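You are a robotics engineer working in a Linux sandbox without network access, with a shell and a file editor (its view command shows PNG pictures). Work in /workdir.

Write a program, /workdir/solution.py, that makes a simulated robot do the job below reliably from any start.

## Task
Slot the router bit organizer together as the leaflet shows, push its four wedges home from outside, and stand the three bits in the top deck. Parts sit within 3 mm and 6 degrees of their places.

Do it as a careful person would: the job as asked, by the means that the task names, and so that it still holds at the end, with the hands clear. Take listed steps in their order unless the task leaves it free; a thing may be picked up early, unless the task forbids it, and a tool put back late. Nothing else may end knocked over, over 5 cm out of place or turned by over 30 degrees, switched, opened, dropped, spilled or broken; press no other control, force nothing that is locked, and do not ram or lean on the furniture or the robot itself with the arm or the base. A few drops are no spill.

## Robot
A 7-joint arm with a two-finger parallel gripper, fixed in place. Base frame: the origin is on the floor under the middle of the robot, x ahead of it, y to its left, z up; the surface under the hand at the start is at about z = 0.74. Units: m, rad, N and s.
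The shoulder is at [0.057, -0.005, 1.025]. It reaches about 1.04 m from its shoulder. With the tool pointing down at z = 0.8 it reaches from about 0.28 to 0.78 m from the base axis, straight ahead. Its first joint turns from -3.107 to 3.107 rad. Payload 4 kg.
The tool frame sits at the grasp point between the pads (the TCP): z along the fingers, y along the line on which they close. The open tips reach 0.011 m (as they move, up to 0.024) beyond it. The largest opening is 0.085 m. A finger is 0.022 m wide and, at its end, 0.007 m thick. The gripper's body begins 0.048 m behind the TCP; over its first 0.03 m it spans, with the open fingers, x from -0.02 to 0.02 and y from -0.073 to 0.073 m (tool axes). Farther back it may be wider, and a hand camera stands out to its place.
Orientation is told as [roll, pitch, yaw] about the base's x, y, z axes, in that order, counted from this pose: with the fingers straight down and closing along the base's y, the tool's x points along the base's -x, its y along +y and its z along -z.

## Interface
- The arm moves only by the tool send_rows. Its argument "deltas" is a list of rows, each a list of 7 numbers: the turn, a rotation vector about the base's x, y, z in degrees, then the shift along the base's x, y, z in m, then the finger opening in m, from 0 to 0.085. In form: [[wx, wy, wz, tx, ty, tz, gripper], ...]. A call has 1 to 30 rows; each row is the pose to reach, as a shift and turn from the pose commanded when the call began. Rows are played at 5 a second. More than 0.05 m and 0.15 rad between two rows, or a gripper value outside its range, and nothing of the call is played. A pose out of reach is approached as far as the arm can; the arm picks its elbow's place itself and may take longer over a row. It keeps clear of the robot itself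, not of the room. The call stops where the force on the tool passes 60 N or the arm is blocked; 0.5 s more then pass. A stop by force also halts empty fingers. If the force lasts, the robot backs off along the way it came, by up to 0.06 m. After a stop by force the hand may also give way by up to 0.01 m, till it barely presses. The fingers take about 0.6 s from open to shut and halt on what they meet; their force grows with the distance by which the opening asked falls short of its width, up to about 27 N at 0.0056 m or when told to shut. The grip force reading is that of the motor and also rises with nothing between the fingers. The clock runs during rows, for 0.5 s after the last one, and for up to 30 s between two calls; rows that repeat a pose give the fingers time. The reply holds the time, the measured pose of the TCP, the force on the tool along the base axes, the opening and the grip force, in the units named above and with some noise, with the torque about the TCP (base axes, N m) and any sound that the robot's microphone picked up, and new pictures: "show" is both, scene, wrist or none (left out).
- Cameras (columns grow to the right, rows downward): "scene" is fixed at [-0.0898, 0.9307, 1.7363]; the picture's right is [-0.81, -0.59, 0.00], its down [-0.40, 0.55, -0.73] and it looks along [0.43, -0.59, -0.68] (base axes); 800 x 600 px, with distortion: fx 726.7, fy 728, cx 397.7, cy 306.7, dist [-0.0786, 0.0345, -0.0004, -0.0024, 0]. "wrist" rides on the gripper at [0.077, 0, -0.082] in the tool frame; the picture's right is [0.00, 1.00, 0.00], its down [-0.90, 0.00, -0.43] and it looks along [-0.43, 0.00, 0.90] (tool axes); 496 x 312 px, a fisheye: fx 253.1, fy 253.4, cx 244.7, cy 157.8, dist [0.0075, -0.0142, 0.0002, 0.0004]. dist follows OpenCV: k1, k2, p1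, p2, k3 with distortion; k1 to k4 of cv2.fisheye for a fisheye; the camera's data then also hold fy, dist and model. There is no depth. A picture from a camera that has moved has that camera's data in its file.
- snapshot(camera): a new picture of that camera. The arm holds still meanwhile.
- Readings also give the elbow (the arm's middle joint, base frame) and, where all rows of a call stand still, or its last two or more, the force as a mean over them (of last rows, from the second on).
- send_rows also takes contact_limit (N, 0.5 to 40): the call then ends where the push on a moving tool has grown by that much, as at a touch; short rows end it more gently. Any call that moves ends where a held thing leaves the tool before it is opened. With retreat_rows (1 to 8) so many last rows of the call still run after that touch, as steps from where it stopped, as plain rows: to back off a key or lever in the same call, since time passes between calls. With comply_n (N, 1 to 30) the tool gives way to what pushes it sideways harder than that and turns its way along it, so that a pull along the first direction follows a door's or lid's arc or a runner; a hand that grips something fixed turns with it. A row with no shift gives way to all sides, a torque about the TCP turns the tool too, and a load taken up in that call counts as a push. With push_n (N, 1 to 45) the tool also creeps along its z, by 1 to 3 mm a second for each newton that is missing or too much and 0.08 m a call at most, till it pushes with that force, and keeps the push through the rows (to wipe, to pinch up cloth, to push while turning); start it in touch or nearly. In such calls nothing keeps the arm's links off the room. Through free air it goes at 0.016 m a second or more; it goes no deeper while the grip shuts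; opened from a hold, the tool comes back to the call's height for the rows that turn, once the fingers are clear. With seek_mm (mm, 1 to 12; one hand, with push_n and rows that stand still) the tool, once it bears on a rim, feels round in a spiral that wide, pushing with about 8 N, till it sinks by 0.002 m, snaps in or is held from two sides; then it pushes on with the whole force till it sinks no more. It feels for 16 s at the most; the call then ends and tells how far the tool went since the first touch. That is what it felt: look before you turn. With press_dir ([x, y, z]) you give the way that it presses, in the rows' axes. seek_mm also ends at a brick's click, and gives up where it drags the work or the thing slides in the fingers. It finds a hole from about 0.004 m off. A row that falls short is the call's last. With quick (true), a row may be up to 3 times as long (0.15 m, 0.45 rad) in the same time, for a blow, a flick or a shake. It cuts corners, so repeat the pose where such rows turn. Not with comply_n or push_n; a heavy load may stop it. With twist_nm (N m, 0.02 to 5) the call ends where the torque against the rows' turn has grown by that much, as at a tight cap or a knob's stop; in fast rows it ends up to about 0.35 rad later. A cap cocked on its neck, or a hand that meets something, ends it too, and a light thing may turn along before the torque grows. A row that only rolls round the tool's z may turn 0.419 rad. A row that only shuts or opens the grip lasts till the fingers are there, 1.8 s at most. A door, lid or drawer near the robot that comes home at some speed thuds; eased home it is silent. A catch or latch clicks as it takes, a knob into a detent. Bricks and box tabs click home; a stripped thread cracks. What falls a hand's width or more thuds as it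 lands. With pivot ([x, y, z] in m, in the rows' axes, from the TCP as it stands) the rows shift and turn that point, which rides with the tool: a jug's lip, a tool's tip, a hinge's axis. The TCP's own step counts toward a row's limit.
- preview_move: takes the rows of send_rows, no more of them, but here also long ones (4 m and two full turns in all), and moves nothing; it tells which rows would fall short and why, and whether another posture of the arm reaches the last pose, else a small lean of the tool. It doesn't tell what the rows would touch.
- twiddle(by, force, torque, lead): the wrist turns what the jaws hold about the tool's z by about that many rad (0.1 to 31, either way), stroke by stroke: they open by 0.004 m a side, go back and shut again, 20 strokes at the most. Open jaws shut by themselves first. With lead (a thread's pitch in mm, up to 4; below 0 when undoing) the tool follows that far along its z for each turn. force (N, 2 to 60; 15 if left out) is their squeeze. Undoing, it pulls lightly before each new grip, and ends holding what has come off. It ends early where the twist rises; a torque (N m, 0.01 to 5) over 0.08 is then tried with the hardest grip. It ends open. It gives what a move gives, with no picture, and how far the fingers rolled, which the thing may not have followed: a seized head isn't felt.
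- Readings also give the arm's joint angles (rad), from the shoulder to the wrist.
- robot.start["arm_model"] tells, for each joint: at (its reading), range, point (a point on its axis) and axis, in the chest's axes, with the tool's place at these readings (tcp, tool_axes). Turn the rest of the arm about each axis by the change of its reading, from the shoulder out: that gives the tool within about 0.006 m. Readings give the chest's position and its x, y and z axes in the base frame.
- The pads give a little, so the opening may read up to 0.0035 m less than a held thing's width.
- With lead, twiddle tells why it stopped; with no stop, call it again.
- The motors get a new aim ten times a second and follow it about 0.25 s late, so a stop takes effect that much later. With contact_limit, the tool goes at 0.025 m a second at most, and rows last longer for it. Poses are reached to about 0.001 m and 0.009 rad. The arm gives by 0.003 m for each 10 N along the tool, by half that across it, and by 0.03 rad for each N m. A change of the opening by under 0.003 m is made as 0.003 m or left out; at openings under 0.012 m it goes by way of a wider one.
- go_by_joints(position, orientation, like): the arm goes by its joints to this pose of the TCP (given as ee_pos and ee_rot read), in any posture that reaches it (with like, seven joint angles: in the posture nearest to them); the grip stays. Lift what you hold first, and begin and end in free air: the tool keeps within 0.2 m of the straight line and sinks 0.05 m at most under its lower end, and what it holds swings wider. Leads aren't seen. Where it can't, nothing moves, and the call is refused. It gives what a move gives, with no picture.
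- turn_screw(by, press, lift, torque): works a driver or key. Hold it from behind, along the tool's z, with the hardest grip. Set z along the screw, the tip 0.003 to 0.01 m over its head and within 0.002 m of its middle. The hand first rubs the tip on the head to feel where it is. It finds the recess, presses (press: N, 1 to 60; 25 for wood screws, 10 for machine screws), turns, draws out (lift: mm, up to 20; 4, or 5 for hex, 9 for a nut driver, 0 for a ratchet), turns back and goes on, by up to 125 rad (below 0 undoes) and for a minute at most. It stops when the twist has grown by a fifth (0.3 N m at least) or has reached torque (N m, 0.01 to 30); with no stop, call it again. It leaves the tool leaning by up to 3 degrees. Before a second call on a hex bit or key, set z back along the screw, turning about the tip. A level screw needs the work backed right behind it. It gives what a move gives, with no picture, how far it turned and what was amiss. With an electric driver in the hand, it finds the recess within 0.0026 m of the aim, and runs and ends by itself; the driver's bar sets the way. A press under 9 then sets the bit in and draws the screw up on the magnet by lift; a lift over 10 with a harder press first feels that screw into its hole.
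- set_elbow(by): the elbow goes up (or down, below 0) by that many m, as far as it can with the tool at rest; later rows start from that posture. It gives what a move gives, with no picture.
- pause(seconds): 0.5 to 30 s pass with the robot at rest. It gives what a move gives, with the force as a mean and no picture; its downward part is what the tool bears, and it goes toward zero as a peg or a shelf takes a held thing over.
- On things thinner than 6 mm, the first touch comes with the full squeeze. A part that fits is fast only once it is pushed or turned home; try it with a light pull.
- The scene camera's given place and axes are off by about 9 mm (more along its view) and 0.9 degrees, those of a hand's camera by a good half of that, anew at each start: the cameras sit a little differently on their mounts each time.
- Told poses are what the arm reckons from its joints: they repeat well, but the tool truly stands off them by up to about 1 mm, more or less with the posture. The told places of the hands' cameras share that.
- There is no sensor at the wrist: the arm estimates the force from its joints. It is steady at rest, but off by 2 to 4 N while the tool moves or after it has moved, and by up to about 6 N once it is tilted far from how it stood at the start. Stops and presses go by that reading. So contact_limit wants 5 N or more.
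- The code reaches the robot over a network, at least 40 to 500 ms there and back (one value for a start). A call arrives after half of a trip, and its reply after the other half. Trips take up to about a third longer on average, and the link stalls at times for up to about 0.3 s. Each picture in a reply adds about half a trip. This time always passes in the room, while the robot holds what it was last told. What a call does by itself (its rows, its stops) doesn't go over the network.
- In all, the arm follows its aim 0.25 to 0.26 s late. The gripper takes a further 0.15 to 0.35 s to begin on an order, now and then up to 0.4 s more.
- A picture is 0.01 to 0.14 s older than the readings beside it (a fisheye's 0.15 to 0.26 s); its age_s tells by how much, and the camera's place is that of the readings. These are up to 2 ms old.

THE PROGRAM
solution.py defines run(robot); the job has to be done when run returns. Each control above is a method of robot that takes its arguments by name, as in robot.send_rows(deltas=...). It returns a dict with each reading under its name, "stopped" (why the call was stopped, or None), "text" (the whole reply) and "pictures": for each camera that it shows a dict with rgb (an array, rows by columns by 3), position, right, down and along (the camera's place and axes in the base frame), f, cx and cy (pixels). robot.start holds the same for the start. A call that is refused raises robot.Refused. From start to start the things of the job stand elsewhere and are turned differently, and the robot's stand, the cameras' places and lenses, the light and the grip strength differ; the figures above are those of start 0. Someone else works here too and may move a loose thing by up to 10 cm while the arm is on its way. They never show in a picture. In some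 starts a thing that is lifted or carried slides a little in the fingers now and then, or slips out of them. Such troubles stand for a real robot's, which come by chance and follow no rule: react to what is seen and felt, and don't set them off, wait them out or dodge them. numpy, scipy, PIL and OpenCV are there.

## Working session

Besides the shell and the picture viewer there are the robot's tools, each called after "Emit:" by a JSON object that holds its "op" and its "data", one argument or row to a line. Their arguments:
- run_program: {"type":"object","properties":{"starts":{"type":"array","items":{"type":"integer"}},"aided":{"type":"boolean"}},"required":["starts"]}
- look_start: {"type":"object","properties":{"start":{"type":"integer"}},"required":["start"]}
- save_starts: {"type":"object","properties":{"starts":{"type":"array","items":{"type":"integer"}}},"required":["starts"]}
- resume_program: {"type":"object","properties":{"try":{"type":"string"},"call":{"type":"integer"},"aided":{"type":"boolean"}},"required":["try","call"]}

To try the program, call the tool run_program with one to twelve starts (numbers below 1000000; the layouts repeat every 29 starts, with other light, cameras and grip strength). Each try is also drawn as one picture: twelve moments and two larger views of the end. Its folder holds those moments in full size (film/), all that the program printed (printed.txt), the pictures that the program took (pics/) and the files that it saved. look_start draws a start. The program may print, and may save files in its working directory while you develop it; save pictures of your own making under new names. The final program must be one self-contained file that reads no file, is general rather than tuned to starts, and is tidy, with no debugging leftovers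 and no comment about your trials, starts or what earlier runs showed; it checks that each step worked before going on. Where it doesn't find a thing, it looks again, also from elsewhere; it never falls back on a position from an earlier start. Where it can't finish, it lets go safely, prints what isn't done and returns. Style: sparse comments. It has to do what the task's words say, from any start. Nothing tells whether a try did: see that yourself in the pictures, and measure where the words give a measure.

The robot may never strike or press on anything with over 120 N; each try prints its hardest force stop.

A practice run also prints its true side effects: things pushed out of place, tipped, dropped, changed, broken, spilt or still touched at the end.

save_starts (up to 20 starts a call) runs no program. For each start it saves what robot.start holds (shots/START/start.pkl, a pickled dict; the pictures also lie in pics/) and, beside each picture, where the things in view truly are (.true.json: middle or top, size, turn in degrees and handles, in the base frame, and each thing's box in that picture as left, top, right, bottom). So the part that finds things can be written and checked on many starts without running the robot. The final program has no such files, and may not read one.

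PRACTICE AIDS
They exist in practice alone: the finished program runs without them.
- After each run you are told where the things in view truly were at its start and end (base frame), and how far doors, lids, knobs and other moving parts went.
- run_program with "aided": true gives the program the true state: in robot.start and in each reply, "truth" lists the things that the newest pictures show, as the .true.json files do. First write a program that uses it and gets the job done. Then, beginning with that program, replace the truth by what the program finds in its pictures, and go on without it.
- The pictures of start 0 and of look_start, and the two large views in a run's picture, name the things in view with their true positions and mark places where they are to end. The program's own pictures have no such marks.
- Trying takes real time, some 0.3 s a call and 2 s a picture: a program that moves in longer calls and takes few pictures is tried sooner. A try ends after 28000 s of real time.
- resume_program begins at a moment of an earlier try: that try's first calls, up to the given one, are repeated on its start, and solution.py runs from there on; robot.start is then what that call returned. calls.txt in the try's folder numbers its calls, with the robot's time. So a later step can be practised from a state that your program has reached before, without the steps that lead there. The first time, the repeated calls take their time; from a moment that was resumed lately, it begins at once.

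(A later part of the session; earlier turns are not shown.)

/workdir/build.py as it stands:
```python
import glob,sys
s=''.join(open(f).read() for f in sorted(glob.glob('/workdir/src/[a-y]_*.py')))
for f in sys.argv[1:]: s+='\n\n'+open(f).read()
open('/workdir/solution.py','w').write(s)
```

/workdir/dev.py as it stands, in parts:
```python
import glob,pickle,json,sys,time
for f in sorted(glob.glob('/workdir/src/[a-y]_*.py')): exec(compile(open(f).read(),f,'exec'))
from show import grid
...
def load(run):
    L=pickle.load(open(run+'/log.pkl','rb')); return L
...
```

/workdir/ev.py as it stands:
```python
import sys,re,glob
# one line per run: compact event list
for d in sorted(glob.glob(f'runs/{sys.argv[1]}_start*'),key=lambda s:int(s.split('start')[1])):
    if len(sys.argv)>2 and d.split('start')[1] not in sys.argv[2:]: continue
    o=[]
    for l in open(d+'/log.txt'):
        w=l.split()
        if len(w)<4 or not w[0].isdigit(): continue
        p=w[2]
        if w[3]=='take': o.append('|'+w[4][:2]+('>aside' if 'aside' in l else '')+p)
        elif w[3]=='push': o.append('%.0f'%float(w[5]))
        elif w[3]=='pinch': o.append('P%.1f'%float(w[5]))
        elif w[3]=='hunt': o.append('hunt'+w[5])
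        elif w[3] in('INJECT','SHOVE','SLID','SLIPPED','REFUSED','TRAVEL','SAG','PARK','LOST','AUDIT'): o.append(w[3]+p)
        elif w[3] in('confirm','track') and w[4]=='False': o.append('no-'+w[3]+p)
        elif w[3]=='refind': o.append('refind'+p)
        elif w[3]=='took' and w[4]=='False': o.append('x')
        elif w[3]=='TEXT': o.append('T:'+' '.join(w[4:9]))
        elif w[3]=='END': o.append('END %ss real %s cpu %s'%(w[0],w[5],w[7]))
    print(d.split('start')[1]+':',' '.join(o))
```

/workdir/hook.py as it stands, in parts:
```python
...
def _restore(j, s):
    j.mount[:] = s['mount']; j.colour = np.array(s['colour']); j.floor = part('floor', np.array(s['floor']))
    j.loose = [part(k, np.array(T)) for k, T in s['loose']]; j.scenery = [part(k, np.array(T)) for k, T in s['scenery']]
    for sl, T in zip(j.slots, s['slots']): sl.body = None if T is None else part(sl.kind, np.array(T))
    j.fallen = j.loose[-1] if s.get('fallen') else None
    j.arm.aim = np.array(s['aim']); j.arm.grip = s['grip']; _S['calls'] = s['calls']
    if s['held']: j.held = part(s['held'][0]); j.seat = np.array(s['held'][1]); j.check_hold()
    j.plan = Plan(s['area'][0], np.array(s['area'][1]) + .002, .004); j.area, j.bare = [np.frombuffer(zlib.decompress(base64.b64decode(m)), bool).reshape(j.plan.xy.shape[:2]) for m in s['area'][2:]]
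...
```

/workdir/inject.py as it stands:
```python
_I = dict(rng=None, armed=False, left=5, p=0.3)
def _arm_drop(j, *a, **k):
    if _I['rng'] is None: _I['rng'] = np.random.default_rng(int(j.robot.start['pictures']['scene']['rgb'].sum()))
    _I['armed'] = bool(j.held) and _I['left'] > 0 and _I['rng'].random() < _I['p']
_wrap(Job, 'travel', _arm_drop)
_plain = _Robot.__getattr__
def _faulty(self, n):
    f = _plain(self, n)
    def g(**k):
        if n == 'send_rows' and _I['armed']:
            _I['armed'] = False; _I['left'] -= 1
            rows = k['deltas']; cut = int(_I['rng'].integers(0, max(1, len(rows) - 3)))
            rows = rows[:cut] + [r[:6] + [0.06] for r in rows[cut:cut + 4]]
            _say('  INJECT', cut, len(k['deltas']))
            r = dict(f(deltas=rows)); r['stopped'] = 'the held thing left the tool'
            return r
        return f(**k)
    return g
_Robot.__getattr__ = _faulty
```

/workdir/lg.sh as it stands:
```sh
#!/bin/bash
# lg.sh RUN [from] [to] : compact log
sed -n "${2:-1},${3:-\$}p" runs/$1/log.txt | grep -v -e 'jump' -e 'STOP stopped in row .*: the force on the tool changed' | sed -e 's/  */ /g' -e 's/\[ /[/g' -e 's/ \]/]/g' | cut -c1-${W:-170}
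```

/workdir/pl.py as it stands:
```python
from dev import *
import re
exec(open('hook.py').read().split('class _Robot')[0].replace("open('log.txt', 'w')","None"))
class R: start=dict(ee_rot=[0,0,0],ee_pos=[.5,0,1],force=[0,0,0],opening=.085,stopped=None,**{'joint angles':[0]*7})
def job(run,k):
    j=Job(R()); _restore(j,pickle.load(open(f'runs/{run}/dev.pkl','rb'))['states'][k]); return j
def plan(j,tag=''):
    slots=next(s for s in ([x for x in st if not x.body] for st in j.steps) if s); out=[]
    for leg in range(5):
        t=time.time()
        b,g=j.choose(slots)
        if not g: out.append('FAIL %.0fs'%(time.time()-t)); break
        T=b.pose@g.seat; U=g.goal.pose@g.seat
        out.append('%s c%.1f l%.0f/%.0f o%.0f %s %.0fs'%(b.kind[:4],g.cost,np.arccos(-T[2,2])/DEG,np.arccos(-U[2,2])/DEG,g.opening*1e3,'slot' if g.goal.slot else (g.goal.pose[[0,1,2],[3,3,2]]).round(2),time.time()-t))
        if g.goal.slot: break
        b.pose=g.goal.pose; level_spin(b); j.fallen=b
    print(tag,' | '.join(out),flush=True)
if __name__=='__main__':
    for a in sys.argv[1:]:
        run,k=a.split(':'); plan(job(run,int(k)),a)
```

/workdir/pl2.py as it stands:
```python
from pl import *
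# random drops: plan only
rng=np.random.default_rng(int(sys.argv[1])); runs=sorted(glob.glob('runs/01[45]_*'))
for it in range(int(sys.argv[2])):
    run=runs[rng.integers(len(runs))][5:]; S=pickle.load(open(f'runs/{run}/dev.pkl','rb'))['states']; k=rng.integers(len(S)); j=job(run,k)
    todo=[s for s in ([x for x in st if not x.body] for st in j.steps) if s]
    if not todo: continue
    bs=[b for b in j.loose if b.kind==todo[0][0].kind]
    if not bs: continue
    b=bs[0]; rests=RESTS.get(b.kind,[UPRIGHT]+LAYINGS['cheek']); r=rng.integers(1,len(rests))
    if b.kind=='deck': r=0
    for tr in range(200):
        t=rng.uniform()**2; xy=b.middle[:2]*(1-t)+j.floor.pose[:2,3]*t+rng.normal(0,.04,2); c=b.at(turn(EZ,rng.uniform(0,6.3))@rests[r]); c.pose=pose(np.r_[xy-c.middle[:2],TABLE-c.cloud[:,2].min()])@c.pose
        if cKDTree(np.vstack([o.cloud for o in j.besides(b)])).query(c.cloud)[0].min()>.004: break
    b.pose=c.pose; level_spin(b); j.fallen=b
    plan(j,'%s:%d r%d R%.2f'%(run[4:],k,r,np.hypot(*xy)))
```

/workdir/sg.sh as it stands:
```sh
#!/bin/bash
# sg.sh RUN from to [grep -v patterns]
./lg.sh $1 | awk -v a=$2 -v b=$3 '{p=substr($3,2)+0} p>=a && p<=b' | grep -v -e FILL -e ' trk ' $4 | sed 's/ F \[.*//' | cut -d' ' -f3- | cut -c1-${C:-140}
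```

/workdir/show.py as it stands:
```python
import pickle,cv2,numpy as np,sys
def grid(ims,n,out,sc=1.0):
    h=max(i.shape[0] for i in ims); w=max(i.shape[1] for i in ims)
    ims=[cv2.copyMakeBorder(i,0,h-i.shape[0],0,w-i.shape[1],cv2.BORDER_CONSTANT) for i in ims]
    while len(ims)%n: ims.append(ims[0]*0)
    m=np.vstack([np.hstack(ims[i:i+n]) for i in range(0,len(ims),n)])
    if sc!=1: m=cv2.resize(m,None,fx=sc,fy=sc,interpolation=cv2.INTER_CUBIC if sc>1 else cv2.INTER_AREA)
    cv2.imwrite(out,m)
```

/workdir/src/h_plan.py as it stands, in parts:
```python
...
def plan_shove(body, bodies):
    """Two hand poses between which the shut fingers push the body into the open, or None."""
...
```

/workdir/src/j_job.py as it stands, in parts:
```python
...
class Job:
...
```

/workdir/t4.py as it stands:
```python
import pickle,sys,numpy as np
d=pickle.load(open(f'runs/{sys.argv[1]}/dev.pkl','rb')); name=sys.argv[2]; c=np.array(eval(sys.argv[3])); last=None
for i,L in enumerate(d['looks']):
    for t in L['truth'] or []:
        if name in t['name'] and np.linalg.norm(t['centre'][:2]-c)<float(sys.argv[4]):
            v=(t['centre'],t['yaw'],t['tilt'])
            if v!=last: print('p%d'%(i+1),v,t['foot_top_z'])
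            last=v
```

```bash
cd /workdir; (timeout 500 python pl2.py 5 60 > o1.txt 2>&1 &) ; timeout 500 python pl2.py 6 60 > o2.txt 2>&1; sleep 20; wc -l o1.txt o2.txt; grep -h -e FAIL -e Error o1.txt o2.txt; grep -h wedg o1.txt | head -12 | cut -c1-200
```

```text
   60 o1.txt
   60 o2.txt
  120 total
start15:17 r2 R0.66 FAIL 3s
start12:3 r2 R0.52 FAIL 4s
start12:31 r1 R0.69 FAIL 8s
start12:30 r1 R0.67 FAIL 7s
start12:5 r1 R0.55 FAIL 3s
start25:2 r1 R0.64 FAIL 4s
start25:5 r1 R0.55 FAIL 8s
start25:2 r1 R0.66 FAIL 4s
start11:5 r1 R0.47 FAIL 4s
start10:25 r3 R0.70 wedg c24.7 l0/0 o20 [ 0.62  0.07 -1.  ] 6s | wedg c22.1 l23/50 o30 [ 0.66 -0.03 -0.31] 4s | wedg c13.5 l11/8 o30 [0.62 0.1  0.  ] 6s | wedg c10.8 l45/45 o30 [0.52 0.34 1.  ] 0s | w
start19:11 r5 R0.46 wedg c26.2 l44/57 o30 [ 0.6  -0.04 -0.31] 2s | wedg c13.5 l11/8 o30 [ 0.59 -0.04  0.  ] 6s | wedg c10.8 l30/60 o30 [0.67 0.04 1.  ] 0s | wedg c0.3 l0/0 o30 slot 0s
start11:16 r5 R0.61 wedg c3.6 l8/7 o30 slot 7s
start17:13 r2 R0.73 wedg c16.4 l8/8 o38 [0.08 0.57 0.  ] 4s | wedg c11.8 l38/52 o36 [-0.01  0.62  1.  ] 0s | wedg c0.6 l0/0 o30 slot 0s
start17:17 r5 R0.80 wedg c28.5 l14/14 o30 [ 0.58  0.34 -0.87] 9s | wedg c25.8 l59/42 o30 [ 0.42  0.21 -0.31] 3s | wedg c13.2 l11/8 o30 [0.43 0.21 0.  ] 7s | wedg c10.3 l45/45 o30 [0.41 0.22 1.  ] 0s |
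start5:11 r5 R0.64 wedg c27.9 l9/9 o16 [ 0.41 -0.45 -0.87] 6s | wedg c24.5 l59/42 o30 [ 0.41 -0.46 -0.31] 2s | wedg c13.1 l11/8 o30 [ 0.31 -0.48  0.  ] 6s | wedg c10.3 l38/52 o30 [ 0.36 -0.38  1.  ] 0
start10:12 r4 R0.59 wedg c14.2 l8/8 o16 [0.53 0.34 0.  ] 9s | wedg c10.8 l45/45 o30 [0.52 0.34 1.  ] 0s | wedg c0.8 l0/0 o30 slot 0s
start25:10 r4 R0.61 wedg c14.0 l0/0 o30 [0.59 0.26 0.  ] 8s | wedg c11.6 l30/60 o30 [0.62 0.07 1.  ] 0s | wedg c0.1 l0/0 o30 slot 0s
start22:15 r1 R0.52 wedg c16.0 l0/0 o38 [ 0.62 -0.04  0.  ] 4s | wedg c11.7 l38/52 o36 [ 0.62 -0.04  1.  ] 0s | wedg c0.1 l0/0 o30 slot 0s
start18:14 r3 R0.33 wedg c20.2 l45/45 o30 [ 0.41 -0.45  0.  ] 4s | wedg c10.2 l45/45 o30 [ 0.4  -0.46  1.  ] 0s | wedg c0.3 l0/0 o30 slot 0s
start22:16 r4 R0.70 wedg c10.3 l45/45 o30 [ 0.62 -0.04  1.  ] 0s | wedg c0.2 l0/0 o30 slot 0s
start10:16 r2 R0.54 wedg c12.5 l45/45 o36 [0.54 0.35 1.  ] 3s | wedg c1.4 l8/8 o30 slot 0s
```

```bash
cd /workdir; sed -i "s#for f in sorted(glob.glob('/workdir/src/\[a-y\]_\*.py'))#import os\nfor f in sorted(glob.glob('/workdir/'+os.environ.get('SRC','src')+'/[a-y]_*.py'))#" dev.py; head -3 dev.py; (SRC=src_v16 timeout 500 python pl2.py 5 60 > o3.txt 2>&1 &) ; SRC=src_v16 timeout 500 python pl2.py 6 60 > o4.txt 2>&1; sleep 20; grep -n -e FAIL -e Error o3.txt o4.txt | cut -c1-100; echo; grep -n FAIL o1.txt o2.txt | cut -c1-100
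```

```text
import glob,pickle,json,sys,time
import os
for f in sorted(glob.glob('/workdir/'+os.environ.get('SRC','src')+'/[a-y]_*.py')): exec(compile(open(f).read(),f,'exec'))
o3.txt:4:start15:17 r2 R0.66 FAIL 2s
o3.txt:25:start12:3 r2 R0.52 FAIL 3s
o3.txt:26:start12:31 r1 R0.69 FAIL 7s
o3.txt:41:start12:30 r1 R0.67 FAIL 7s
o3.txt:49:start12:5 r1 R0.55 FAIL 3s
o4.txt:2:start25:2 r1 R0.64 FAIL 3s
o4.txt:11:start11:5 r1 R0.47 FAIL 3s

o1.txt:4:start15:17 r2 R0.66 FAIL 3s
o1.txt:25:start12:3 r2 R0.52 FAIL 4s
o1.txt:26:start12:31 r1 R0.69 FAIL 8s
o1.txt:41:start12:30 r1 R0.67 FAIL 7s
o1.txt:49:start12:5 r1 R0.55 FAIL 3s
o2.txt:2:start25:2 r1 R0.64 FAIL 4s
o2.txt:7:start25:5 r1 R0.55 FAIL 8s
o2.txt:8:start25:2 r1 R0.66 FAIL 4s
o2.txt:11:start11:5 r1 R0.47 FAIL 4s
```

```bash
cd /workdir; cat pl3.py
```

```text
from pl import *
from pl import _state,_restore
# collect the random cases (same sequence as pl2) whose tags are given
def cases(seed,N):
    rng=np.random.default_rng(seed); runs=sorted(glob.glob('runs/01[45]_*'))
    for it in range(N):
        run=runs[rng.integers(len(runs))][5:]; S=pickle.load(open(f'runs/{run}/dev.pkl','rb'))['states']; k=rng.integers(len(S)); j=job(run,k)
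        todo=[s for s in ([x for x in st if not x.body] for st in j.steps) if s]
        if not todo: continue
        bs=[b for b in j.loose if b.kind==todo[0][0].kind]
        if not bs: continue
        b=bs[0]; rests=RESTS.get(b.kind,[UPRIGHT]+LAYINGS['cheek']); r=rng.integers(1,len(rests))
        if b.kind=='deck': r=0
        for tr in range(200):
            t=rng.uniform()**2; xy=b.middle[:2]*(1-t)+j.floor.pose[:2,3]*t+rng.normal(0,.04,2); c=b.at(turn(EZ,rng.uniform(0,6.3))@rests[r]); c.pose=pose(np.r_[xy-c.middle[:2],TABLE-c.cloud[:,2].min()])@c.pose
            if cKDTree(np.vstack([o.cloud for o in j.besides(b)])).query(c.cloud)[0].min()>.004: break
        b.pose=c.pose; level_spin(b); j.fallen=b
        yield '%s:%d r%d R%.2f'%(run[4:],k,r,np.hypot(*xy)),j,b
def top(j,b,tag,S=300,half=.2):
    im=np.full((S,S,3),255,np.uint8)
    for o in j.bodies:
        c=o.cloud[np.argsort(o.cloud[:,2])]; uv=((c[:,:2]-b.middle[:2])/half*S/2*[1,-1]+S/2).astype(int); ok=((uv>=0)&(uv<S)).all(1)
        for u,z in zip(uv[ok],c[ok,2]): g=int(max(0,220-(z-TABLE)*2000)); cv2.circle(im,tuple(map(int,u)),1,(0,0,255) if o is b else (g,g,g),-1)
    d=-unit(b.middle[:2])*[1,-1]; cv2.arrowedLine(im,(30,S-30),tuple(map(int,np.array([30,S-30])+d*25)),(255,0,0),2)
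    cv2.putText(im,b.kind+' '+tag,(3,14),0,.45,(0,120,0),1); return im
if __name__=='__main__':
    bad=[l.split(' FAIL')[0] for f in ('o1.txt','o2.txt') for l in open(f) if 'FAIL' in l]; out=[]; ims=[]
    for seed in (1,2):
        for tag,j,b in cases(seed,40):
            if tag in bad: s=_state(j); s['loose']=[x for x,o in zip(s['loose'],j.loose) if o is not b]+[(b.kind,b.pose.tolist())]; s['fallen']=True; out.append((tag,s)); ims.append(top(j,b,tag))
    pickle.dump(out,open('fails.pkl','wb')); grid(ims,4,'v/a.jpg')
```

```bash
cd /workdir; sed -i 's/for seed in (1,2):/for seed in (5,6):/; s/cases(seed,40)/cases(seed,60)/; s/grid(ims,4/grid(ims,5/' pl3.py; python pl3.py; cat > pl4.py <<'E'
from pl import *
from pl import _restore
for i,(tag,s) in enumerate(pickle.load(open('fails.pkl','rb'))):
    j=Job(R()); _restore(j,s); t=time.time(); sh=plan_shove(j.fallen,j.bodies)
    print(i,j.fallen.kind,tag,'shove',sh and ((sh[1]-sh[0])[:2,3]*1e3).round(),'%.0fs'%(time.time()-t))
E
python pl4.py
```

```text
0 wedge start15:17 r2 R0.66 shove None 2s
1 cheek start12:3 r2 R0.52 shove None 3s
2 blue bit start12:31 r1 R0.69 shove [-12.  46.] 1s
3 blue bit start12:30 r1 R0.67 shove None 1s
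4 cheek start12:5 r1 R0.55 shove None 2s
5 cheek start25:2 r1 R0.64 shove None 2s
6 rail start25:5 r1 R0.55 shove None 4s
7 cheek start25:2 r1 R0.66 shove None 2s
8 cheek start11:5 r1 R0.47 shove None 3s
```

View /workdir/v/a.jpg

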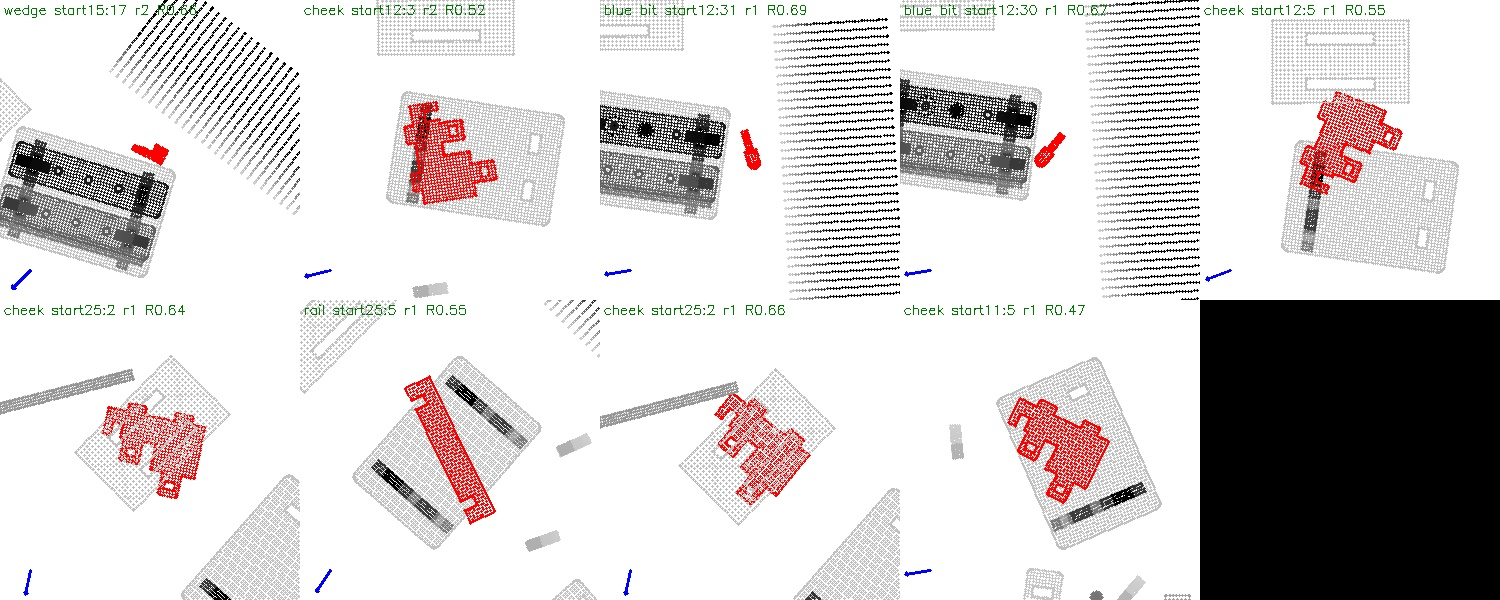

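```bash
cd /workdir; sed -i "s/'PARK','LOST','AUDIT')/'PARK','LOST','AUDIT','Traceback')/; s/        elif w\[3\]=='hunt'/        elif w[3]=='tumble': o.append('tumble'+w[5])\n        elif w[3]=='hunt'/; s/elif w\[3\]=='TEXT': o.append/elif w[3]=='TEXT' and 'thud' not in l: o.append/" ev.py; python build.py hook.py inject.py; python -m pyflakes solution.py 2>/dev/null | head
```

```text
(no output)
```

Emit:
{"op": "run_program", "data": {
  "starts": [66,67,68,69,70,71,72,73,74,75],
  "aided": true
}}

```text
start 66: the program ran to its end; ended at 881 s after 468 calls; force stops 0; side effects: none; picture: runs/020_start66/film.png
truly, at the start (base frame, m): organizer floor middle [0.31, 0.457, 0.748], turned 46.0 degrees; stepped cheek middle [0.139, 0.627, 0.798], turned -45.0 degrees; stepped cheek middle [0.097, 0.669, 0.798], turned -45.0 degrees; notched rail middle [0.157, 0.53, 0.759], turned -145.0 degrees; drilled deck middle [0.339, 0.184, 0.746], turned 136.0 degrees; locking wedge middle [0.421, 0.391, 0.752], turned -145.0 degrees; locking wedge middle [0.456, 0.353, 0.751], turned -33.0 degrees; drilled deck middle [0.538, 0.156, 0.746], turned 54.0 degrees; locking wedge middle [0.417, 0.321, 0.751], turned -81.0 degrees; locking wedge middle [0.651, 0.163, 0.75], turned 66.0 degrees; red router bit middle [0.787, 0.256, 0.762], turned -84.0 degrees; yellow router bit middle [0.494, 0.278, 0.765], turned 70.0 degrees; blue router bit middle [0.537, 0.318, 0.766], turned -33.0 degrees
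truly, at the end (base frame, m): organizer floor middle [0.31, 0.457, 0.748], turned 46.0 degrees; stepped cheek middle [0.261, 0.4, 0.798], turned 46.0 degrees; stepped cheek middle [0.365, 0.509, 0.798], turned 46.0 degrees; notched rail middle [0.348, 0.421, 0.772], turned -134.0 degrees; drilled deck middle [0.288, 0.479, 0.83], turned -134.0 degrees; locking wedge middle [0.277, 0.381, 0.812], turned -134.0 degrees; locking wedge middle [0.383, 0.494, 0.812], turned 46.0 degrees; drilled deck middle [0.331, 0.437, 0.796], turned 46.0 degrees; locking wedge middle [0.235, 0.422, 0.846], turned -134.0 degrees; locking wedge middle [0.341, 0.535, 0.846], turned 46.0 degrees; red router bit middle [0.259, 0.449, 0.83], turned 7.0 degrees; yellow router bit middle [0.289, 0.479, 0.833], turned 101.0 degrees; blue router bit middle [0.317, 0.51, 0.834], turned -1.0 degrees; leaflet middle [0.52, 0.665, 0.873], turned -62.0 degrees
The organizer is built and the bits stand in it.

start 67: the program ran to its end; ended at 1349 s after 632 calls; force stops 0; side effects: none; picture: runs/020_start67/film.png
truly, at the start (base frame, m): organizer floor middle [0.503, 0.236, 0.748], turned -85.0 degrees; stepped cheek middle [0.541, 0.395, 0.798], turned -90.0 degrees; stepped cheek middle [0.541, 0.455, 0.798], turned -90.0 degrees; notched rail middle [0.536, 0.601, 0.758], turned -92.0 degrees; drilled deck middle [0.385, -0.266, 0.746], turned -78.0 degrees; locking wedge middle [0.752, -0.098, 0.75], turned 135.0 degrees; locking wedge middle [0.566, 0.039, 0.752], turned -175.0 degrees; drilled deck middle [0.555, -0.174, 0.746], turned 115.0 degrees; locking wedge middle [0.755, -0.168, 0.75], turned 169.0 degrees; locking wedge middle [0.399, 0.075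, 0.75], turned 104.0 degrees; red router bit middle [0.578, 0.079, 0.764], turned 82.0 degrees; yellow router bit middle [0.676, 0.157, 0.765], turned 77.0 degrees; blue router bit middle [0.649, 0.087, 0.766], turned -70.0 degrees
truly, at the end (base frame, m): organizer floor middle [0.502, 0.237, 0.748], turned -85.0 degrees; stepped cheek middle [0.492, 0.311, 0.798], turned -85.0 degrees; stepped cheek middle [0.506, 0.162, 0.798], turned -85.0 degrees; notched rail middle [0.45, 0.232, 0.772], turned -85.0 degrees; drilled deck middle [0.533, 0.24, 0.83], turned -85.0 degrees; locking wedge middle [0.468, 0.312, 0.812], turned 95.0 degrees; locking wedge middle [0.482, 0.157, 0.812], turned -85.0 degrees; drilled deck middle [0.475, 0.234, 0.796], turned 95.0 degrees; locking wedge middle [0.54, 0.163, 0.846], turned -85.0 degrees; locking wedge middle [0.526, 0.317, 0.846], turned 96.0 degrees; red router bit middle [0.529, 0.281, 0.83], turned 144.0 degrees; yellow router bit middle [0.533, 0.24, 0.833], turned 83.0 degrees; blue router bit middle [0.538, 0.199, 0.834], turned -64.0 degrees
The organizer is built and the bits stand in it.

start 68: the program ran to its end; ended at 1320 s after 426 calls; force stops 0; side effects: bits rail on the floor; picture: runs/020_start68/film.png
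truly, at the start (base frame, m): organizer floor middle [0.337, 0.5, 0.748], turned 35.0 degrees; stepped cheek middle [0.174, 0.662, 0.798], turned -45.0 degrees; stepped cheek middle [0.132, 0.705, 0.798], turned -45.0 degrees; notched rail middle [0.147, 0.81, 0.758], turned -136.0 degrees; drilled deck middle [0.469, 0.159, 0.746], turned -37.0 degrees; locking wedge middle [0.483, 0.407, 0.752], turned 10.0 degrees; locking wedge middle [0.742, 0.216, 0.75], turned -171.0 degrees; drilled deck middle [0.5, 0.257, 0.746], turned -46.0 degrees; locking wedge middle [0.27, 0.326, 0.75], turned 23.0 degrees; locking wedge middle [0.599, 0.295, 0.75], turned 137.0 degrees; red router bit middle [0.651, 0.22, 0.762], turned 163.0 degrees; yellow router bit middle [0.656, 0.288, 0.765], turned -52.0 degrees; blue router bit middle [0.555, 0.512, 0.766], turned -160.0 degrees
truly, at the end (base frame, m): organizer floor middle [0.337, 0.499, 0.748], turned 35.0 degrees; stepped cheek middle [0.278, 0.453, 0.799], turned 35.0 degrees; stepped cheek middle [0.401, 0.54, 0.799], turned 35.0 degrees; notched rail middle [0.182, 0.44, 0.006], turned 69.0 degrees; locking wedge middle [0.483, 0.407, 0.752], turned 10.0 degrees; locking wedge middle [0.742, 0.216, 0.75], turned -171.0 degrees; drilled deck middle [0.5, 0.257, 0.746], turned -46.0 degrees; locking wedge middle [0.27, 0.326, 0.75], turned 23.0 degrees; locking wedge middle [0.599, 0.295, 0.75], turned 137.0 degrees; red router bit middle [0.651, 0.22, 0.762], turned 163.0 degrees; yellow router bit middle [0.656, 0.288, 0.765], turned -52.0 degrees; blue router bit middle [0.555, 0.512, 0.766], turned -160.0 degrees
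Stopped: the rail was not found.
Not done: rail, lower deck, top deck, lower wedge of the left cheek, lower wedge of the right cheek, top wedge of the left cheek, top wedge of the right cheek, red bit, yellow bit, blue bit

start 69: the program ran to its end; ended at 1556 s after 672 calls; force stops 0; side effects: none; picture: runs/020_start69/film.png
truly, at the start (base frame, m): organizer floor middle [0.499, 0.072, 0.748], turned 113.0 degrees; stepped cheek middle [0.491, 0.345, 0.798], turned -90.0 degrees; stepped cheek middle [0.491, 0.405, 0.798], turned -90.0 degrees; notched rail middle [0.456, 0.5, 0.758], turned 168.0 degrees; drilled deck middle [0.348, -0.32, 0.746], turned 100.0 degrees; locking wedge middle [0.568, -0.112, 0.75], turned -131.0 degrees; locking wedge middle [0.567, -0.401, 0.75], turned 1.0 degrees; drilled deck middle [0.441, -0.187, 0.746], turned -98.0 degrees; locking wedge middle [0.335, 0.088, 0.75], turned -84.0 degrees; locking wedge middle [0.797, -0.178, 0.75], turned -14.0 degrees; red router bit middle [0.513, -0.361, 0.762], turned 10.0 degrees; yellow router bit middle [0.512, -0.228, 0.765], turned 116.0 degrees; blue router bit middle [0.522, -0.119, 0.766], turned -128.0 degrees; leaflet middle [0.8, 0.128, 0.873], turned -92.0 degrees
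truly, at the end (base frame, m): organizer floor middle [0.499, 0.072, 0.748], turned 113.0 degrees; stepped cheek middle [0.466, 0.139, 0.798], turned -67.0 degrees; stepped cheek middle [0.525, 0.002, 0.798], turned -67.0 degrees; notched rail middle [0.451, 0.051, 0.772], turned -67.0 degrees; drilled deck middle [0.473, 0.061, 0.796], turned 113.0 degrees; locking wedge middle [0.558, 0.013, 0.846], turned -67.0 degrees; locking wedge middle [0.442, 0.132, 0.812], turned 113.0 degrees; drilled deck middle [0.527, 0.084, 0.83], turned -67.0 degrees; locking wedge middle [0.504, -0.01, 0.812], turned -67.0 degrees; locking wedge middle [0.496, 0.155, 0.846], turned 111.0 degrees; red router bit middle [0.511, 0.122, 0.83], turned 63.0 degrees; yellow router bit middle [0.527, 0.085, 0.833], turned 146.0 degrees; blue router bit middle [0.544, 0.046, 0.834], turned -121.0 degrees; leaflet middle [0.8, 0.128, 0.873], turned -92.0 degrees
The organizer is built and the bits stand in it.

start 70: the program ran to its end; ended at 978 s after 539 calls; force stops 0; side effects: none; picture: runs/020_start70/film.png
truly, at the start (base frame, m): organizer floor middle [0.535, 0.133, 0.748], turned -8.0 degrees; stepped cheek middle [0.491, 0.295, 0.798], turned -90.0 degrees; stepped cheek middle [0.491, 0.355, 0.798], turned -90.0 degrees; notched rail middle [0.417, 0.521, 0.758], turned 168.0 degrees; drilled deck middle [0.539, -0.424, 0.746], turned 104.0 degrees; locking wedge middle [0.339, -0.157, 0.75], turned -66.0 degrees; locking wedge middle [0.474, -0.043, 0.752], turned -171.0 degrees; drilled deck middle [0.411, -0.323, 0.746], turned -95.0 degrees; locking wedge middle [0.47, -0.137, 0.75], turned 78.0 degrees; locking wedge middle [0.506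, -0.252, 0.75], turned -33.0 degrees; red router bit middle [0.515, -0.145, 0.762], turned -109.0 degrees; yellow router bit middle [0.571, -0.211, 0.765], turned -148.0 degrees; blue router bit middle [0.64, -0.114, 0.766], turned 161.0 degrees; leaflet middle [0.817, 0.098, 0.873], turned -87.0 degrees
truly, at the end (base frame, m): organizer floor middle [0.535, 0.133, 0.748], turned -8.0 degrees; stepped cheek middle [0.46, 0.14, 0.798], turned -9.0 degrees; stepped cheek middle [0.609, 0.118, 0.798], turned -8.0 degrees; notched rail middle [0.527, 0.081, 0.772], turned 172.0 degrees; drilled deck middle [0.531, 0.105, 0.796], turned 172.0 degrees; locking wedge middle [0.463, 0.174, 0.846], turned 171.0 degrees; locking wedge middle [0.454, 0.116, 0.812], turned 172.0 degrees; drilled deck middle [0.54, 0.163, 0.83], turned -8.0 degrees; locking wedge middle [0.616, 0.152, 0.846], turned -8.0 degrees; locking wedge middle [0.608, 0.093, 0.812], turned -9.0 degrees; red router bit middle [0.499, 0.169, 0.83], turned -73.0 degrees; yellow router bit middle [0.539, 0.162, 0.833], turned -112.0 degrees; blue router bit middle [0.582, 0.156, 0.834], turned -178.0 degrees; leaflet middle [0.817, 0.098, 0.873], turned -87.0 degrees
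The organizer is built and the bits stand in it.

start 71: the program ran to its end; ended at 1413 s after 703 calls; force stops 0; side effects: none; picture: runs/020_start71/film.png
truly, at the start (base frame, m): organizer floor middle [0.496, 0.107, 0.748], turned 9.0 degrees; stepped cheek middle [0.441, 0.295, 0.798], turned -90.0 degrees; stepped cheek middle [0.441, 0.355, 0.798], turned -90.0 degrees; notched rail middle [0.544, 0.54, 0.758], turned -162.0 degrees; drilled deck middle [0.31, -0.101, 0.746], turned -77.0 degrees; locking wedge middle [0.477, -0.04, 0.752], turned -76.0 degrees; locking wedge middle [0.664, -0.289, 0.75], turned 111.0 degrees; drilled deck middle [0.365, -0.4, 0.746], turned 28.0 degrees; locking wedge middle [0.67, -0.338, 0.75], turned 177.0 degrees; locking wedge middle [0.549, -0.114, 0.751], turned 38.0 degrees; red router bit middle [0.322, -0.289, 0.762], turned 111.0 degrees; yellow router bit middle [0.51, -0.24, 0.765], turned -152.0 degrees; blue router bit middle [0.564, -0.064, 0.766], turned 54.0 degrees; leaflet middle [0.759, 0.03, 0.873], turned -87.0 degrees
truly, at the end (base frame, m): organizer floor middle [0.496, 0.106, 0.748], turned 9.0 degrees; stepped cheek middle [0.571, 0.115, 0.798], turned 9.0 degrees; stepped cheek middle [0.423, 0.091, 0.798], turned 9.0 degrees; notched rail middle [0.504, 0.055, 0.772], turned -171.0 degrees; drilled deck middle [0.492, 0.137, 0.83], turned 9.0 degrees; locking wedge middle [0.578, 0.091, 0.812], turned 9.0 degrees; locking wedge middle [0.415, 0.125, 0.846], turned -171.0 degrees; drilled deck middle [0.501, 0.079, 0.796], turned 9.0 degrees; locking wedge middle [0.424, 0.066, 0.812], turned -171.0 degrees; locking wedge middle [0.568, 0.149, 0.846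], turned 9.0 degrees; red router bit middle [0.451, 0.13, 0.83], turned 169.0 degrees; yellow router bit middle [0.493, 0.138, 0.833], turned -113.0 degrees; blue router bit middle [0.534, 0.144, 0.834], turned -46.0 degrees; leaflet middle [0.759, 0.03, 0.873], turned -87.0 degrees
The organizer is built and the bits stand in it.

start 72: the program ran to its end; ended at 919 s after 516 calls; force stops 0; side effects: none; picture: runs/020_start72/film.png
truly, at the start (base frame, m): organizer floor middle [0.285, 0.464, 0.748], turned 169.0 degrees; stepped cheek middle [0.174, 0.591, 0.798], turned -45.0 degrees; stepped cheek middle [0.132, 0.634, 0.798], turned -45.0 degrees; notched rail middle [-0.01, 0.658, 0.758], turned 39.0 degrees; drilled deck middle [0.5, 0.078, 0.746], turned 137.0 degrees; locking wedge middle [0.75, 0.202, 0.75], turned -71.0 degrees; locking wedge middle [0.441, 0.341, 0.752], turned 139.0 degrees; drilled deck middle [0.561, 0.199, 0.746], turned -35.0 degrees; locking wedge middle [0.478, 0.389, 0.752], turned 163.0 degrees; locking wedge middle [0.667, 0.208, 0.75], turned -152.0 degrees; red router bit middle [0.77, 0.277, 0.762], turned -136.0 degrees; yellow router bit middle [0.394, 0.271, 0.767], turned -91.0 degrees; blue router bit middle [0.384, 0.327, 0.768], turned 111.0 degrees
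truly, at the end (base frame, m): organizer floor middle [0.285, 0.463, 0.748], turned 169.0 degrees; stepped cheek middle [0.21, 0.474, 0.798], turned -11.0 degrees; stepped cheek middle [0.358, 0.446, 0.798], turned -11.0 degrees; notched rail middle [0.275, 0.412, 0.772], turned -11.0 degrees; drilled deck middle [0.291, 0.494, 0.83], turned 169.0 degrees; locking wedge middle [0.367, 0.48, 0.846], turned -11.0 degrees; locking wedge middle [0.214, 0.509, 0.846], turned 168.0 degrees; drilled deck middle [0.28, 0.436, 0.796], turned -11.0 degrees; locking wedge middle [0.203, 0.45, 0.812], turned 169.0 degrees; locking wedge middle [0.357, 0.422, 0.812], turned -11.0 degrees; red router bit middle [0.25, 0.502, 0.83], turned -116.0 degrees; yellow router bit middle [0.291, 0.494, 0.833], turned -72.0 degrees; blue router bit middle [0.332, 0.486, 0.834], turned 130.0 degrees; leaflet middle [0.61, 0.611, 0.873], turned -49.0 degrees
The organizer is built and the bits stand in it.

start 73: the program ran to its end; ended at 1526 s after 700 calls; force stops 0; side effects: none; picture: runs/020_start73/film.png
truly, at the start (base frame, m): organizer floor middle [0.365, 0.411, 0.748], turned 164.0 degrees; stepped cheek middle [0.21, 0.485, 0.798], turned -45.0 degrees; stepped cheek middle [0.167, 0.528, 0.798], turned -45.0 degrees; notched rail middle [0.064, 0.691, 0.758], turned -136.0 degrees; drilled deck middle [0.483, 0.016, 0.746], turned -51.0 degrees; locking wedge middle [0.79, 0.064, 0.75], turned 179.0 degrees; locking wedge middle [0.571, 0.318, 0.75], turned -5.0 degrees; drilled deck middle [0.622, 0.114, 0.746], turned -62.0 degrees; locking wedge middle [0.249, 0.246, 0.75], turned 76.0 degrees; locking wedge middle [0.313, 0.222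, 0.751], turned 20.0 degrees; red router bit middle [0.768, 0.24, 0.762], turned -71.0 degrees; yellow router bit middle [0.483, 0.237, 0.767], turned 180.0 degrees; blue router bit middle [0.546, 0.159, 0.751], turned 127.0 degrees
truly, at the end (base frame, m): organizer floor middle [0.365, 0.41, 0.748], turned 164.0 degrees; stepped cheek middle [0.292, 0.428, 0.798], turned -16.0 degrees; stepped cheek middle [0.437, 0.387, 0.798], turned -16.0 degrees; notched rail middle [0.351, 0.36, 0.772], turned 164.0 degrees; drilled deck middle [0.358, 0.384, 0.796], turned -16.0 degrees; locking wedge middle [0.3, 0.462, 0.846], turned 164.0 degrees; locking wedge middle [0.434, 0.363, 0.812], turned -16.0 degrees; drilled deck middle [0.374, 0.441, 0.83], turned -16.0 degrees; locking wedge middle [0.284, 0.405, 0.812], turned 164.0 degrees; locking wedge middle [0.449, 0.42, 0.846], turned -16.0 degrees; red router bit middle [0.335, 0.453, 0.83], turned 90.0 degrees; yellow router bit middle [0.375, 0.441, 0.833], turned -151.0 degrees; blue router bit middle [0.416, 0.43, 0.834], turned -143.0 degrees; leaflet middle [0.625, 0.535, 0.873], turned -37.0 degrees
The organizer is built and the bits stand in it.

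start 74: the program ran to its end; ended at 971 s after 532 calls; force stops 0; side effects: none; picture: runs/020_start74/film.png
truly, at the start (base frame, m): organizer floor middle [0.421, -0.01, 0.748], turned -113.0 degrees; stepped cheek middle [0.442, 0.195, 0.798], turned -90.0 degrees; stepped cheek middle [0.442, 0.255, 0.798], turned -90.0 degrees; notched rail middle [0.44, 0.339, 0.758], turned -13.0 degrees; drilled deck middle [0.303, -0.353, 0.746], turned 97.0 degrees; locking wedge middle [0.568, -0.053, 0.75], turned 94.0 degrees; locking wedge middle [0.529, -0.228, 0.75], turned 21.0 degrees; drilled deck middle [0.422, -0.388, 0.746], turned -90.0 degrees; locking wedge middle [0.506, -0.341, 0.75], turned 76.0 degrees; locking wedge middle [0.579, -0.474, 0.75], turned -58.0 degrees; red router bit middle [0.417, -0.183, 0.764], turned -178.0 degrees; yellow router bit middle [0.74, -0.335, 0.765], turned 157.0 degrees; blue router bit middle [0.471, -0.183, 0.768], turned 144.0 degrees; leaflet middle [0.759, -0.024, 0.873], turned -76.0 degrees
truly, at the end (base frame, m): organizer floor middle [0.42, -0.009, 0.748], turned -114.0 degrees; stepped cheek middle [0.387, -0.077, 0.798], turned -114.0 degrees; stepped cheek middle [0.447, 0.061, 0.798], turned -114.0 degrees; notched rail middle [0.372, 0.012, 0.772], turned -114.0 degrees; drilled deck middle [0.448, -0.022, 0.83], turned 66.0 degrees; locking wedge middle [0.363, -0.069, 0.812], turned -114.0 degrees; locking wedge middle [0.425, 0.073, 0.812], turned 66.0 degrees; drilled deck middle [0.394, 0.002, 0.796], turned -114.0 degrees; locking wedge middle [0.479, 0.049, 0.846], turned 66.0 degrees; locking wedge middle [0.417, -0.094, 0.846], turned -112.0 degrees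; red router bit middle [0.465, 0.016, 0.83], turned -156.0 degrees; yellow router bit middle [0.448, -0.021, 0.833], turned -122.0 degrees; blue router bit middle [0.431, -0.061, 0.834], turned 165.0 degrees; leaflet middle [0.759, -0.024, 0.873], turned -76.0 degrees
The organizer is built and the bits stand in it.

start 75: the program ran to its end; ended at 796 s after 451 calls; force stops 0; side effects: none; picture: runs/020_start75/film.png
truly, at the start (base frame, m): organizer floor middle [0.343, 0.507, 0.748], turned -47.0 degrees; stepped cheek middle [0.21, 0.627, 0.798], turned -45.0 degrees; stepped cheek middle [0.167, 0.669, 0.798], turned -45.0 degrees; notched rail middle [0.002, 0.722, 0.758], turned -72.0 degrees; drilled deck middle [0.535, 0.105, 0.746], turned -50.0 degrees; locking wedge middle [0.431, 0.576, 0.75], turned -37.0 degrees; locking wedge middle [0.42, 0.36, 0.752], turned 104.0 degrees; drilled deck middle [0.551, 0.208, 0.746], turned -43.0 degrees; locking wedge middle [0.566, 0.292, 0.75], turned 6.0 degrees; locking wedge middle [0.767, 0.421, 0.75], turned 134.0 degrees; red router bit middle [0.761, 0.176, 0.762], turned 27.0 degrees; yellow router bit middle [0.808, 0.364, 0.765], turned 38.0 degrees; blue router bit middle [0.677, 0.277, 0.766], turned 65.0 degrees
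truly, at the end (base frame, m): organizer floor middle [0.344, 0.506, 0.748], turned -47.0 degrees; stepped cheek middle [0.29, 0.558, 0.798], turned -47.0 degrees; stepped cheek middle [0.393, 0.449, 0.798], turned -47.0 degrees; notched rail middle [0.306, 0.47, 0.772], turned -47.0 degrees; drilled deck middle [0.367, 0.527, 0.83], turned -47.0 degrees; locking wedge middle [0.314, 0.584, 0.846], turned 133.0 degrees; locking wedge middle [0.269, 0.545, 0.812], turned 133.0 degrees; drilled deck middle [0.324, 0.487, 0.796], turned -47.0 degrees; locking wedge middle [0.377, 0.43, 0.812], turned -47.0 degrees; locking wedge middle [0.42, 0.471, 0.846], turned -47.0 degrees; red router bit middle [0.339, 0.558, 0.83], turned 85.0 degrees; yellow router bit middle [0.367, 0.528, 0.833], turned 96.0 degrees; blue router bit middle [0.396, 0.497, 0.834], turned 93.0 degrees
The organizer is built and the bits stand in it.
```

```bash
cd /workdir; cat > ev2.sh <<'E'
python ev.py "$@" | sed -E 's/\|(ch|ra|de|re|ye|bl)p[0-9]+ -?[0-3] //g; s/\|wep[0-9]+ 1[1-4] P29\.[3-9] //g; s/INJECTp[0-9]+ SLIPPEDp/INJ/g'
E
sh ev2.sh 020
```

```text
66: |chp18 INJ22 hunt0.61 refindp25 |chp25 INJ29 hunt0.59 refindp32 |wep76 INJ80 refindp83 |wep83 INJ87 refindp90 |rep132 INJ136 refindp139 |re>asidep139 |re>asidep144 AUDITp158 END 881s real 962 cpu 121
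67: |chp9 INJ13 hunt0.5 no-confirmp16 hunt0.53 refindp22 |chp22 INJ26 hunt0.27 no-confirmp29 hunt0.59 refindp35 |dep62 SLIPPEDp66 hunt0.77 refindp69 |wep87 INJ91 refindp94 |we>asidep94 |wep99 INJ103 refindp106 |we>asidep106 no-confirmp109 no-confirmp109 x |we>asidep109 |wep114 INJ118 refindp121 |we>asidep121 |wep126 SAGp131 12 P29.6 |rep158 no-confirmp159 refindp162 x |blp171 SLIDp176 -1 |re>asidep180 |re>asidep185 |rep190 SLIDp195 -0 AUDITp199 END 1349s real 1239 cpu 144
68: |chp15 INJ19 hunt0.63 refindp22 |chp31 INJ35 hunt0.36 no-confirmp38 hunt0.65 refindp44 |ra>asidep44 INJ48 hunt0.76 refindp51 |ra>asidep51 INJ55 hunt0.21 hunt0.29 hunt0.35 refindp70 hunt0.31 hunt0.41 hunt0.35 refindp85 hunt0.29 hunt0.42 refindp94 |ra>asidep94 no-confirmp95 hunt0.29 hunt0.36 hunt0.37 refindp110 x hunt0.32 hunt0.38 hunt0.38 refindp125 hunt0.28 hunt0.43 refindp134 |ra>asidep134 no-confirmp135 hunt0.3 hunt0.35 hunt0.41 refindp150 x hunt0.38 hunt0.41 hunt0.3 refindp165 hunt0.27 hunt0.37 hunt0.35 refindp180 END 1319s real 1492 cpu 524
69: |chp18 INJ22 hunt0.7 refindp25 |ch>asidep25 |ch>asidep30 no-confirmp32 no-confirmp32 hunt0.69 refindp35 x |ch>asidep35 |rap49 INJ53 hunt0.63 refindp56 |rap56 x |ra>asidep57 x |ra>asidep58 no-confirmp59 hunt0.67 refindp62 x |ra>asidep62 |ra>asidep67 INJ71 hunt0.28 refindp74 |ra>asidep74 INJ78 hunt0.59 refindp81 |ra>asidep81 |ra>asidep86 INJ90 hunt0.73 refindp93 |ra>asidep93 SLIPPEDp97 hunt0.49 refindp100 |ra>asidep100 x |ra>asidep104 no-confirmp105 hunt0.73 refindp108 x |ra>asidep108 SLIDp113 |ra>asidep113 |wep169 SAGp174 13 P29.5 |rep186 29 1 |blp195 no-confirmp196 refindp199 x |bl>asidep199 SLIPPEDp203 refindp206 AUDITp215 END 1556s real 1433 cpu 229
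70: |chp18 INJ22 hunt0.4 no-confirmp25 hunt0.67 refindp31 |ch>asidep31 INJ35 hunt0.68 refindp38 |ch>asidep38 |chp43 SLIPPEDp47 hunt0.4 no-confirmp50 hunt0.71 refindp56 |ch>asidep56 |ch>asidep61 INJ65 hunt0.7 refindp68 |ch>asidep68 |chp73 SLIDp78 1 SLIDp89 |wep117 INJ121 refindp124 |wep124 INJ128 refindp131 AUDITp182 END 978s real 1020 cpu 133
71: |chp9 INJ13 hunt0.69 refindp16 |ch>asidep16 no-confirmp19 no-confirmp19 x |ch>asidep19 x |ch>asidep20 no-confirmp23 no-confirmp23 x |ch>asidep23 no-confirmp24 hunt0.65 refindp27 x |ch>asidep27 |ch>asidep32 |chp37 SLIDp42 2 |rap55 INJ59 hunt0.69 refindp62 |ra>asidep62 |rap67 INJ71 hunt0.66 refindp74 |ra>asidep74 INJ78 hunt0.68 refindp81 |ra>asidep81 |rap86 INJ90 hunt0.7 refindp93 |ra>asidep93 no-confirmp96 no-confirmp96 x |ra>asidep96 |rap101 SLIPPEDp105 hunt0.68 refindp108 |ra>asidep108 SLIPPEDp112 hunt0.26 refindp115 |ra>asidep115 SLIDp127 |wep171 SAGp176 12 P29.4 |blp179 SLIPPEDp183 refindp186 |bl>asidep186 |bl>asidep191 |rep214 SLIDp219 0 AUDITp223 END 1413s real 1394 cpu 214
72: |chp18 INJ22 hunt0.35 no-confirmp25 hunt0.59 refindp31 |chp31 INJ35 hunt0.63 refindp38 |dep65 INJ69 hunt0.82 refindp72 |dep72 INJ76 hunt0.74 refindp79 |wep96 INJ100 refindp103 |we>asidep103 |we>asidep108 |we>asidep129 AUDITp169 END 919s real 952 cpu 118
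73: |chp9 INJ13 hunt0.43 no-confirmp16 hunt0.61 refindp22 |dep49 INJ53 hunt0.8 refindp56 hunt0.75 refindp68 SHOVEp68 hunt0.76 refindp71 |wep80 no-confirmp81 refindp84 x |wep100 INJ104 refindp107 |wep107 no-confirmp109 no-confirmp109 refindp112 x |wep112 INJ116 refindp119 |wep127 INJ131 refindp134 |we>asidep134 no-confirmp137 no-confirmp137 x |we>asidep137 no-confirmp140 no-confirmp140 x |we>asidep140 x |we>asidep144 |we>asidep149 |rep171 no-confirmp172 refindp175 x |bl>asidep175 |bl>asidep180 |bl>asidep185 SLIDp190 |re>asidep199 |re>asidep204 AUDITp218 END 1526s real 1457 cpu 229
74: |chp18 SLIDp23 1 |rap27 INJ31 hunt0.78 refindp34 |rap34 INJ38 hunt0.69 refindp41 |ra>asidep41 |rap46 INJ50 hunt0.77 refindp53 |ra>asidep53 INJ57 hunt0.74 refindp60 |ra>asidep60 |rap65 INJ69 hunt0.7 refindp72 |dep90 SLIPPEDp94 hunt0.8 refindp97 |wep114 12 P30.0 |wep122 x |wep134 SAGp139 12 P29.6 AUDITp169 END 971s real 945 cpu 115
75: |rap33 12 -1 |wep60 12 P30.0 |we>asidep76 INJ80 refindp83 |we>asidep83 |we>asidep88 |wep93 INJ97 refindp100 |we>asidep108 AUDITp148 END 796s real 883 cpu 103
```

```bash
cd /workdir; ./sg.sh 020_start68 44 58 "-e conf -e track"; python t4.py 020_start68 rail "[0.2,0.5]" 0.5; python rv.py 020_start68 "[48,49,51,54,55,56]" 3 1
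```

```text
p44 hunt s 0.65
p44 refind cheek True [401. 541. 798.] [0.01 0. 1.]
p44 adopt right cheek astray 1.37 short -0.21
p44 take rail [147. 812. 758.] cost 4.6 lean 23 open 30/24 seat [32.8 0. 33.5] -> aside
p48 gripped d [-0.05 0.53 0.1 0.08 0.31 -0.12] s 0.86
p48 took True opening 12.0
p48 INJECT 10 14
p48 SLIPPED
p51 hunt s 0.76
p51 refind rail True [109. 626. 760.] [-0. 1. 0.02]
p51 take rail [109. 626. 760.] cost 16.6 lean 29 open 23/30 seat [90.8 23. 10.8] -> aside
p55 gripped d [-0.9 0.22 0.95 0.02 0.18 -0.59] s 0.73
p55 took True opening 18.4
p55 INJECT 14 30
p55 TEXT heard: thud, thud
p55 SLIPPED
p58 hunt s 0.21
p1 ([0.147, 0.81, 0.758], -136.0, 0) [0.74, 0.775]
p48 ([0.147, 0.811, 0.758], -137.0, 0) [0.74, 0.775]
p49 ([0.109, 0.625, 0.76], -169.0, 90) [0.754, 0.766]
p54 ([0.109, 0.626, 0.76], -169.0, 90) [0.754, 0.766]
p55 ([0.108, 0.626, 0.76], -169.0, 90) [0.754, 0.766]
p56 ([0.182, 0.44, 0.006], 69.0, 90) [0.0, 0.012]
```

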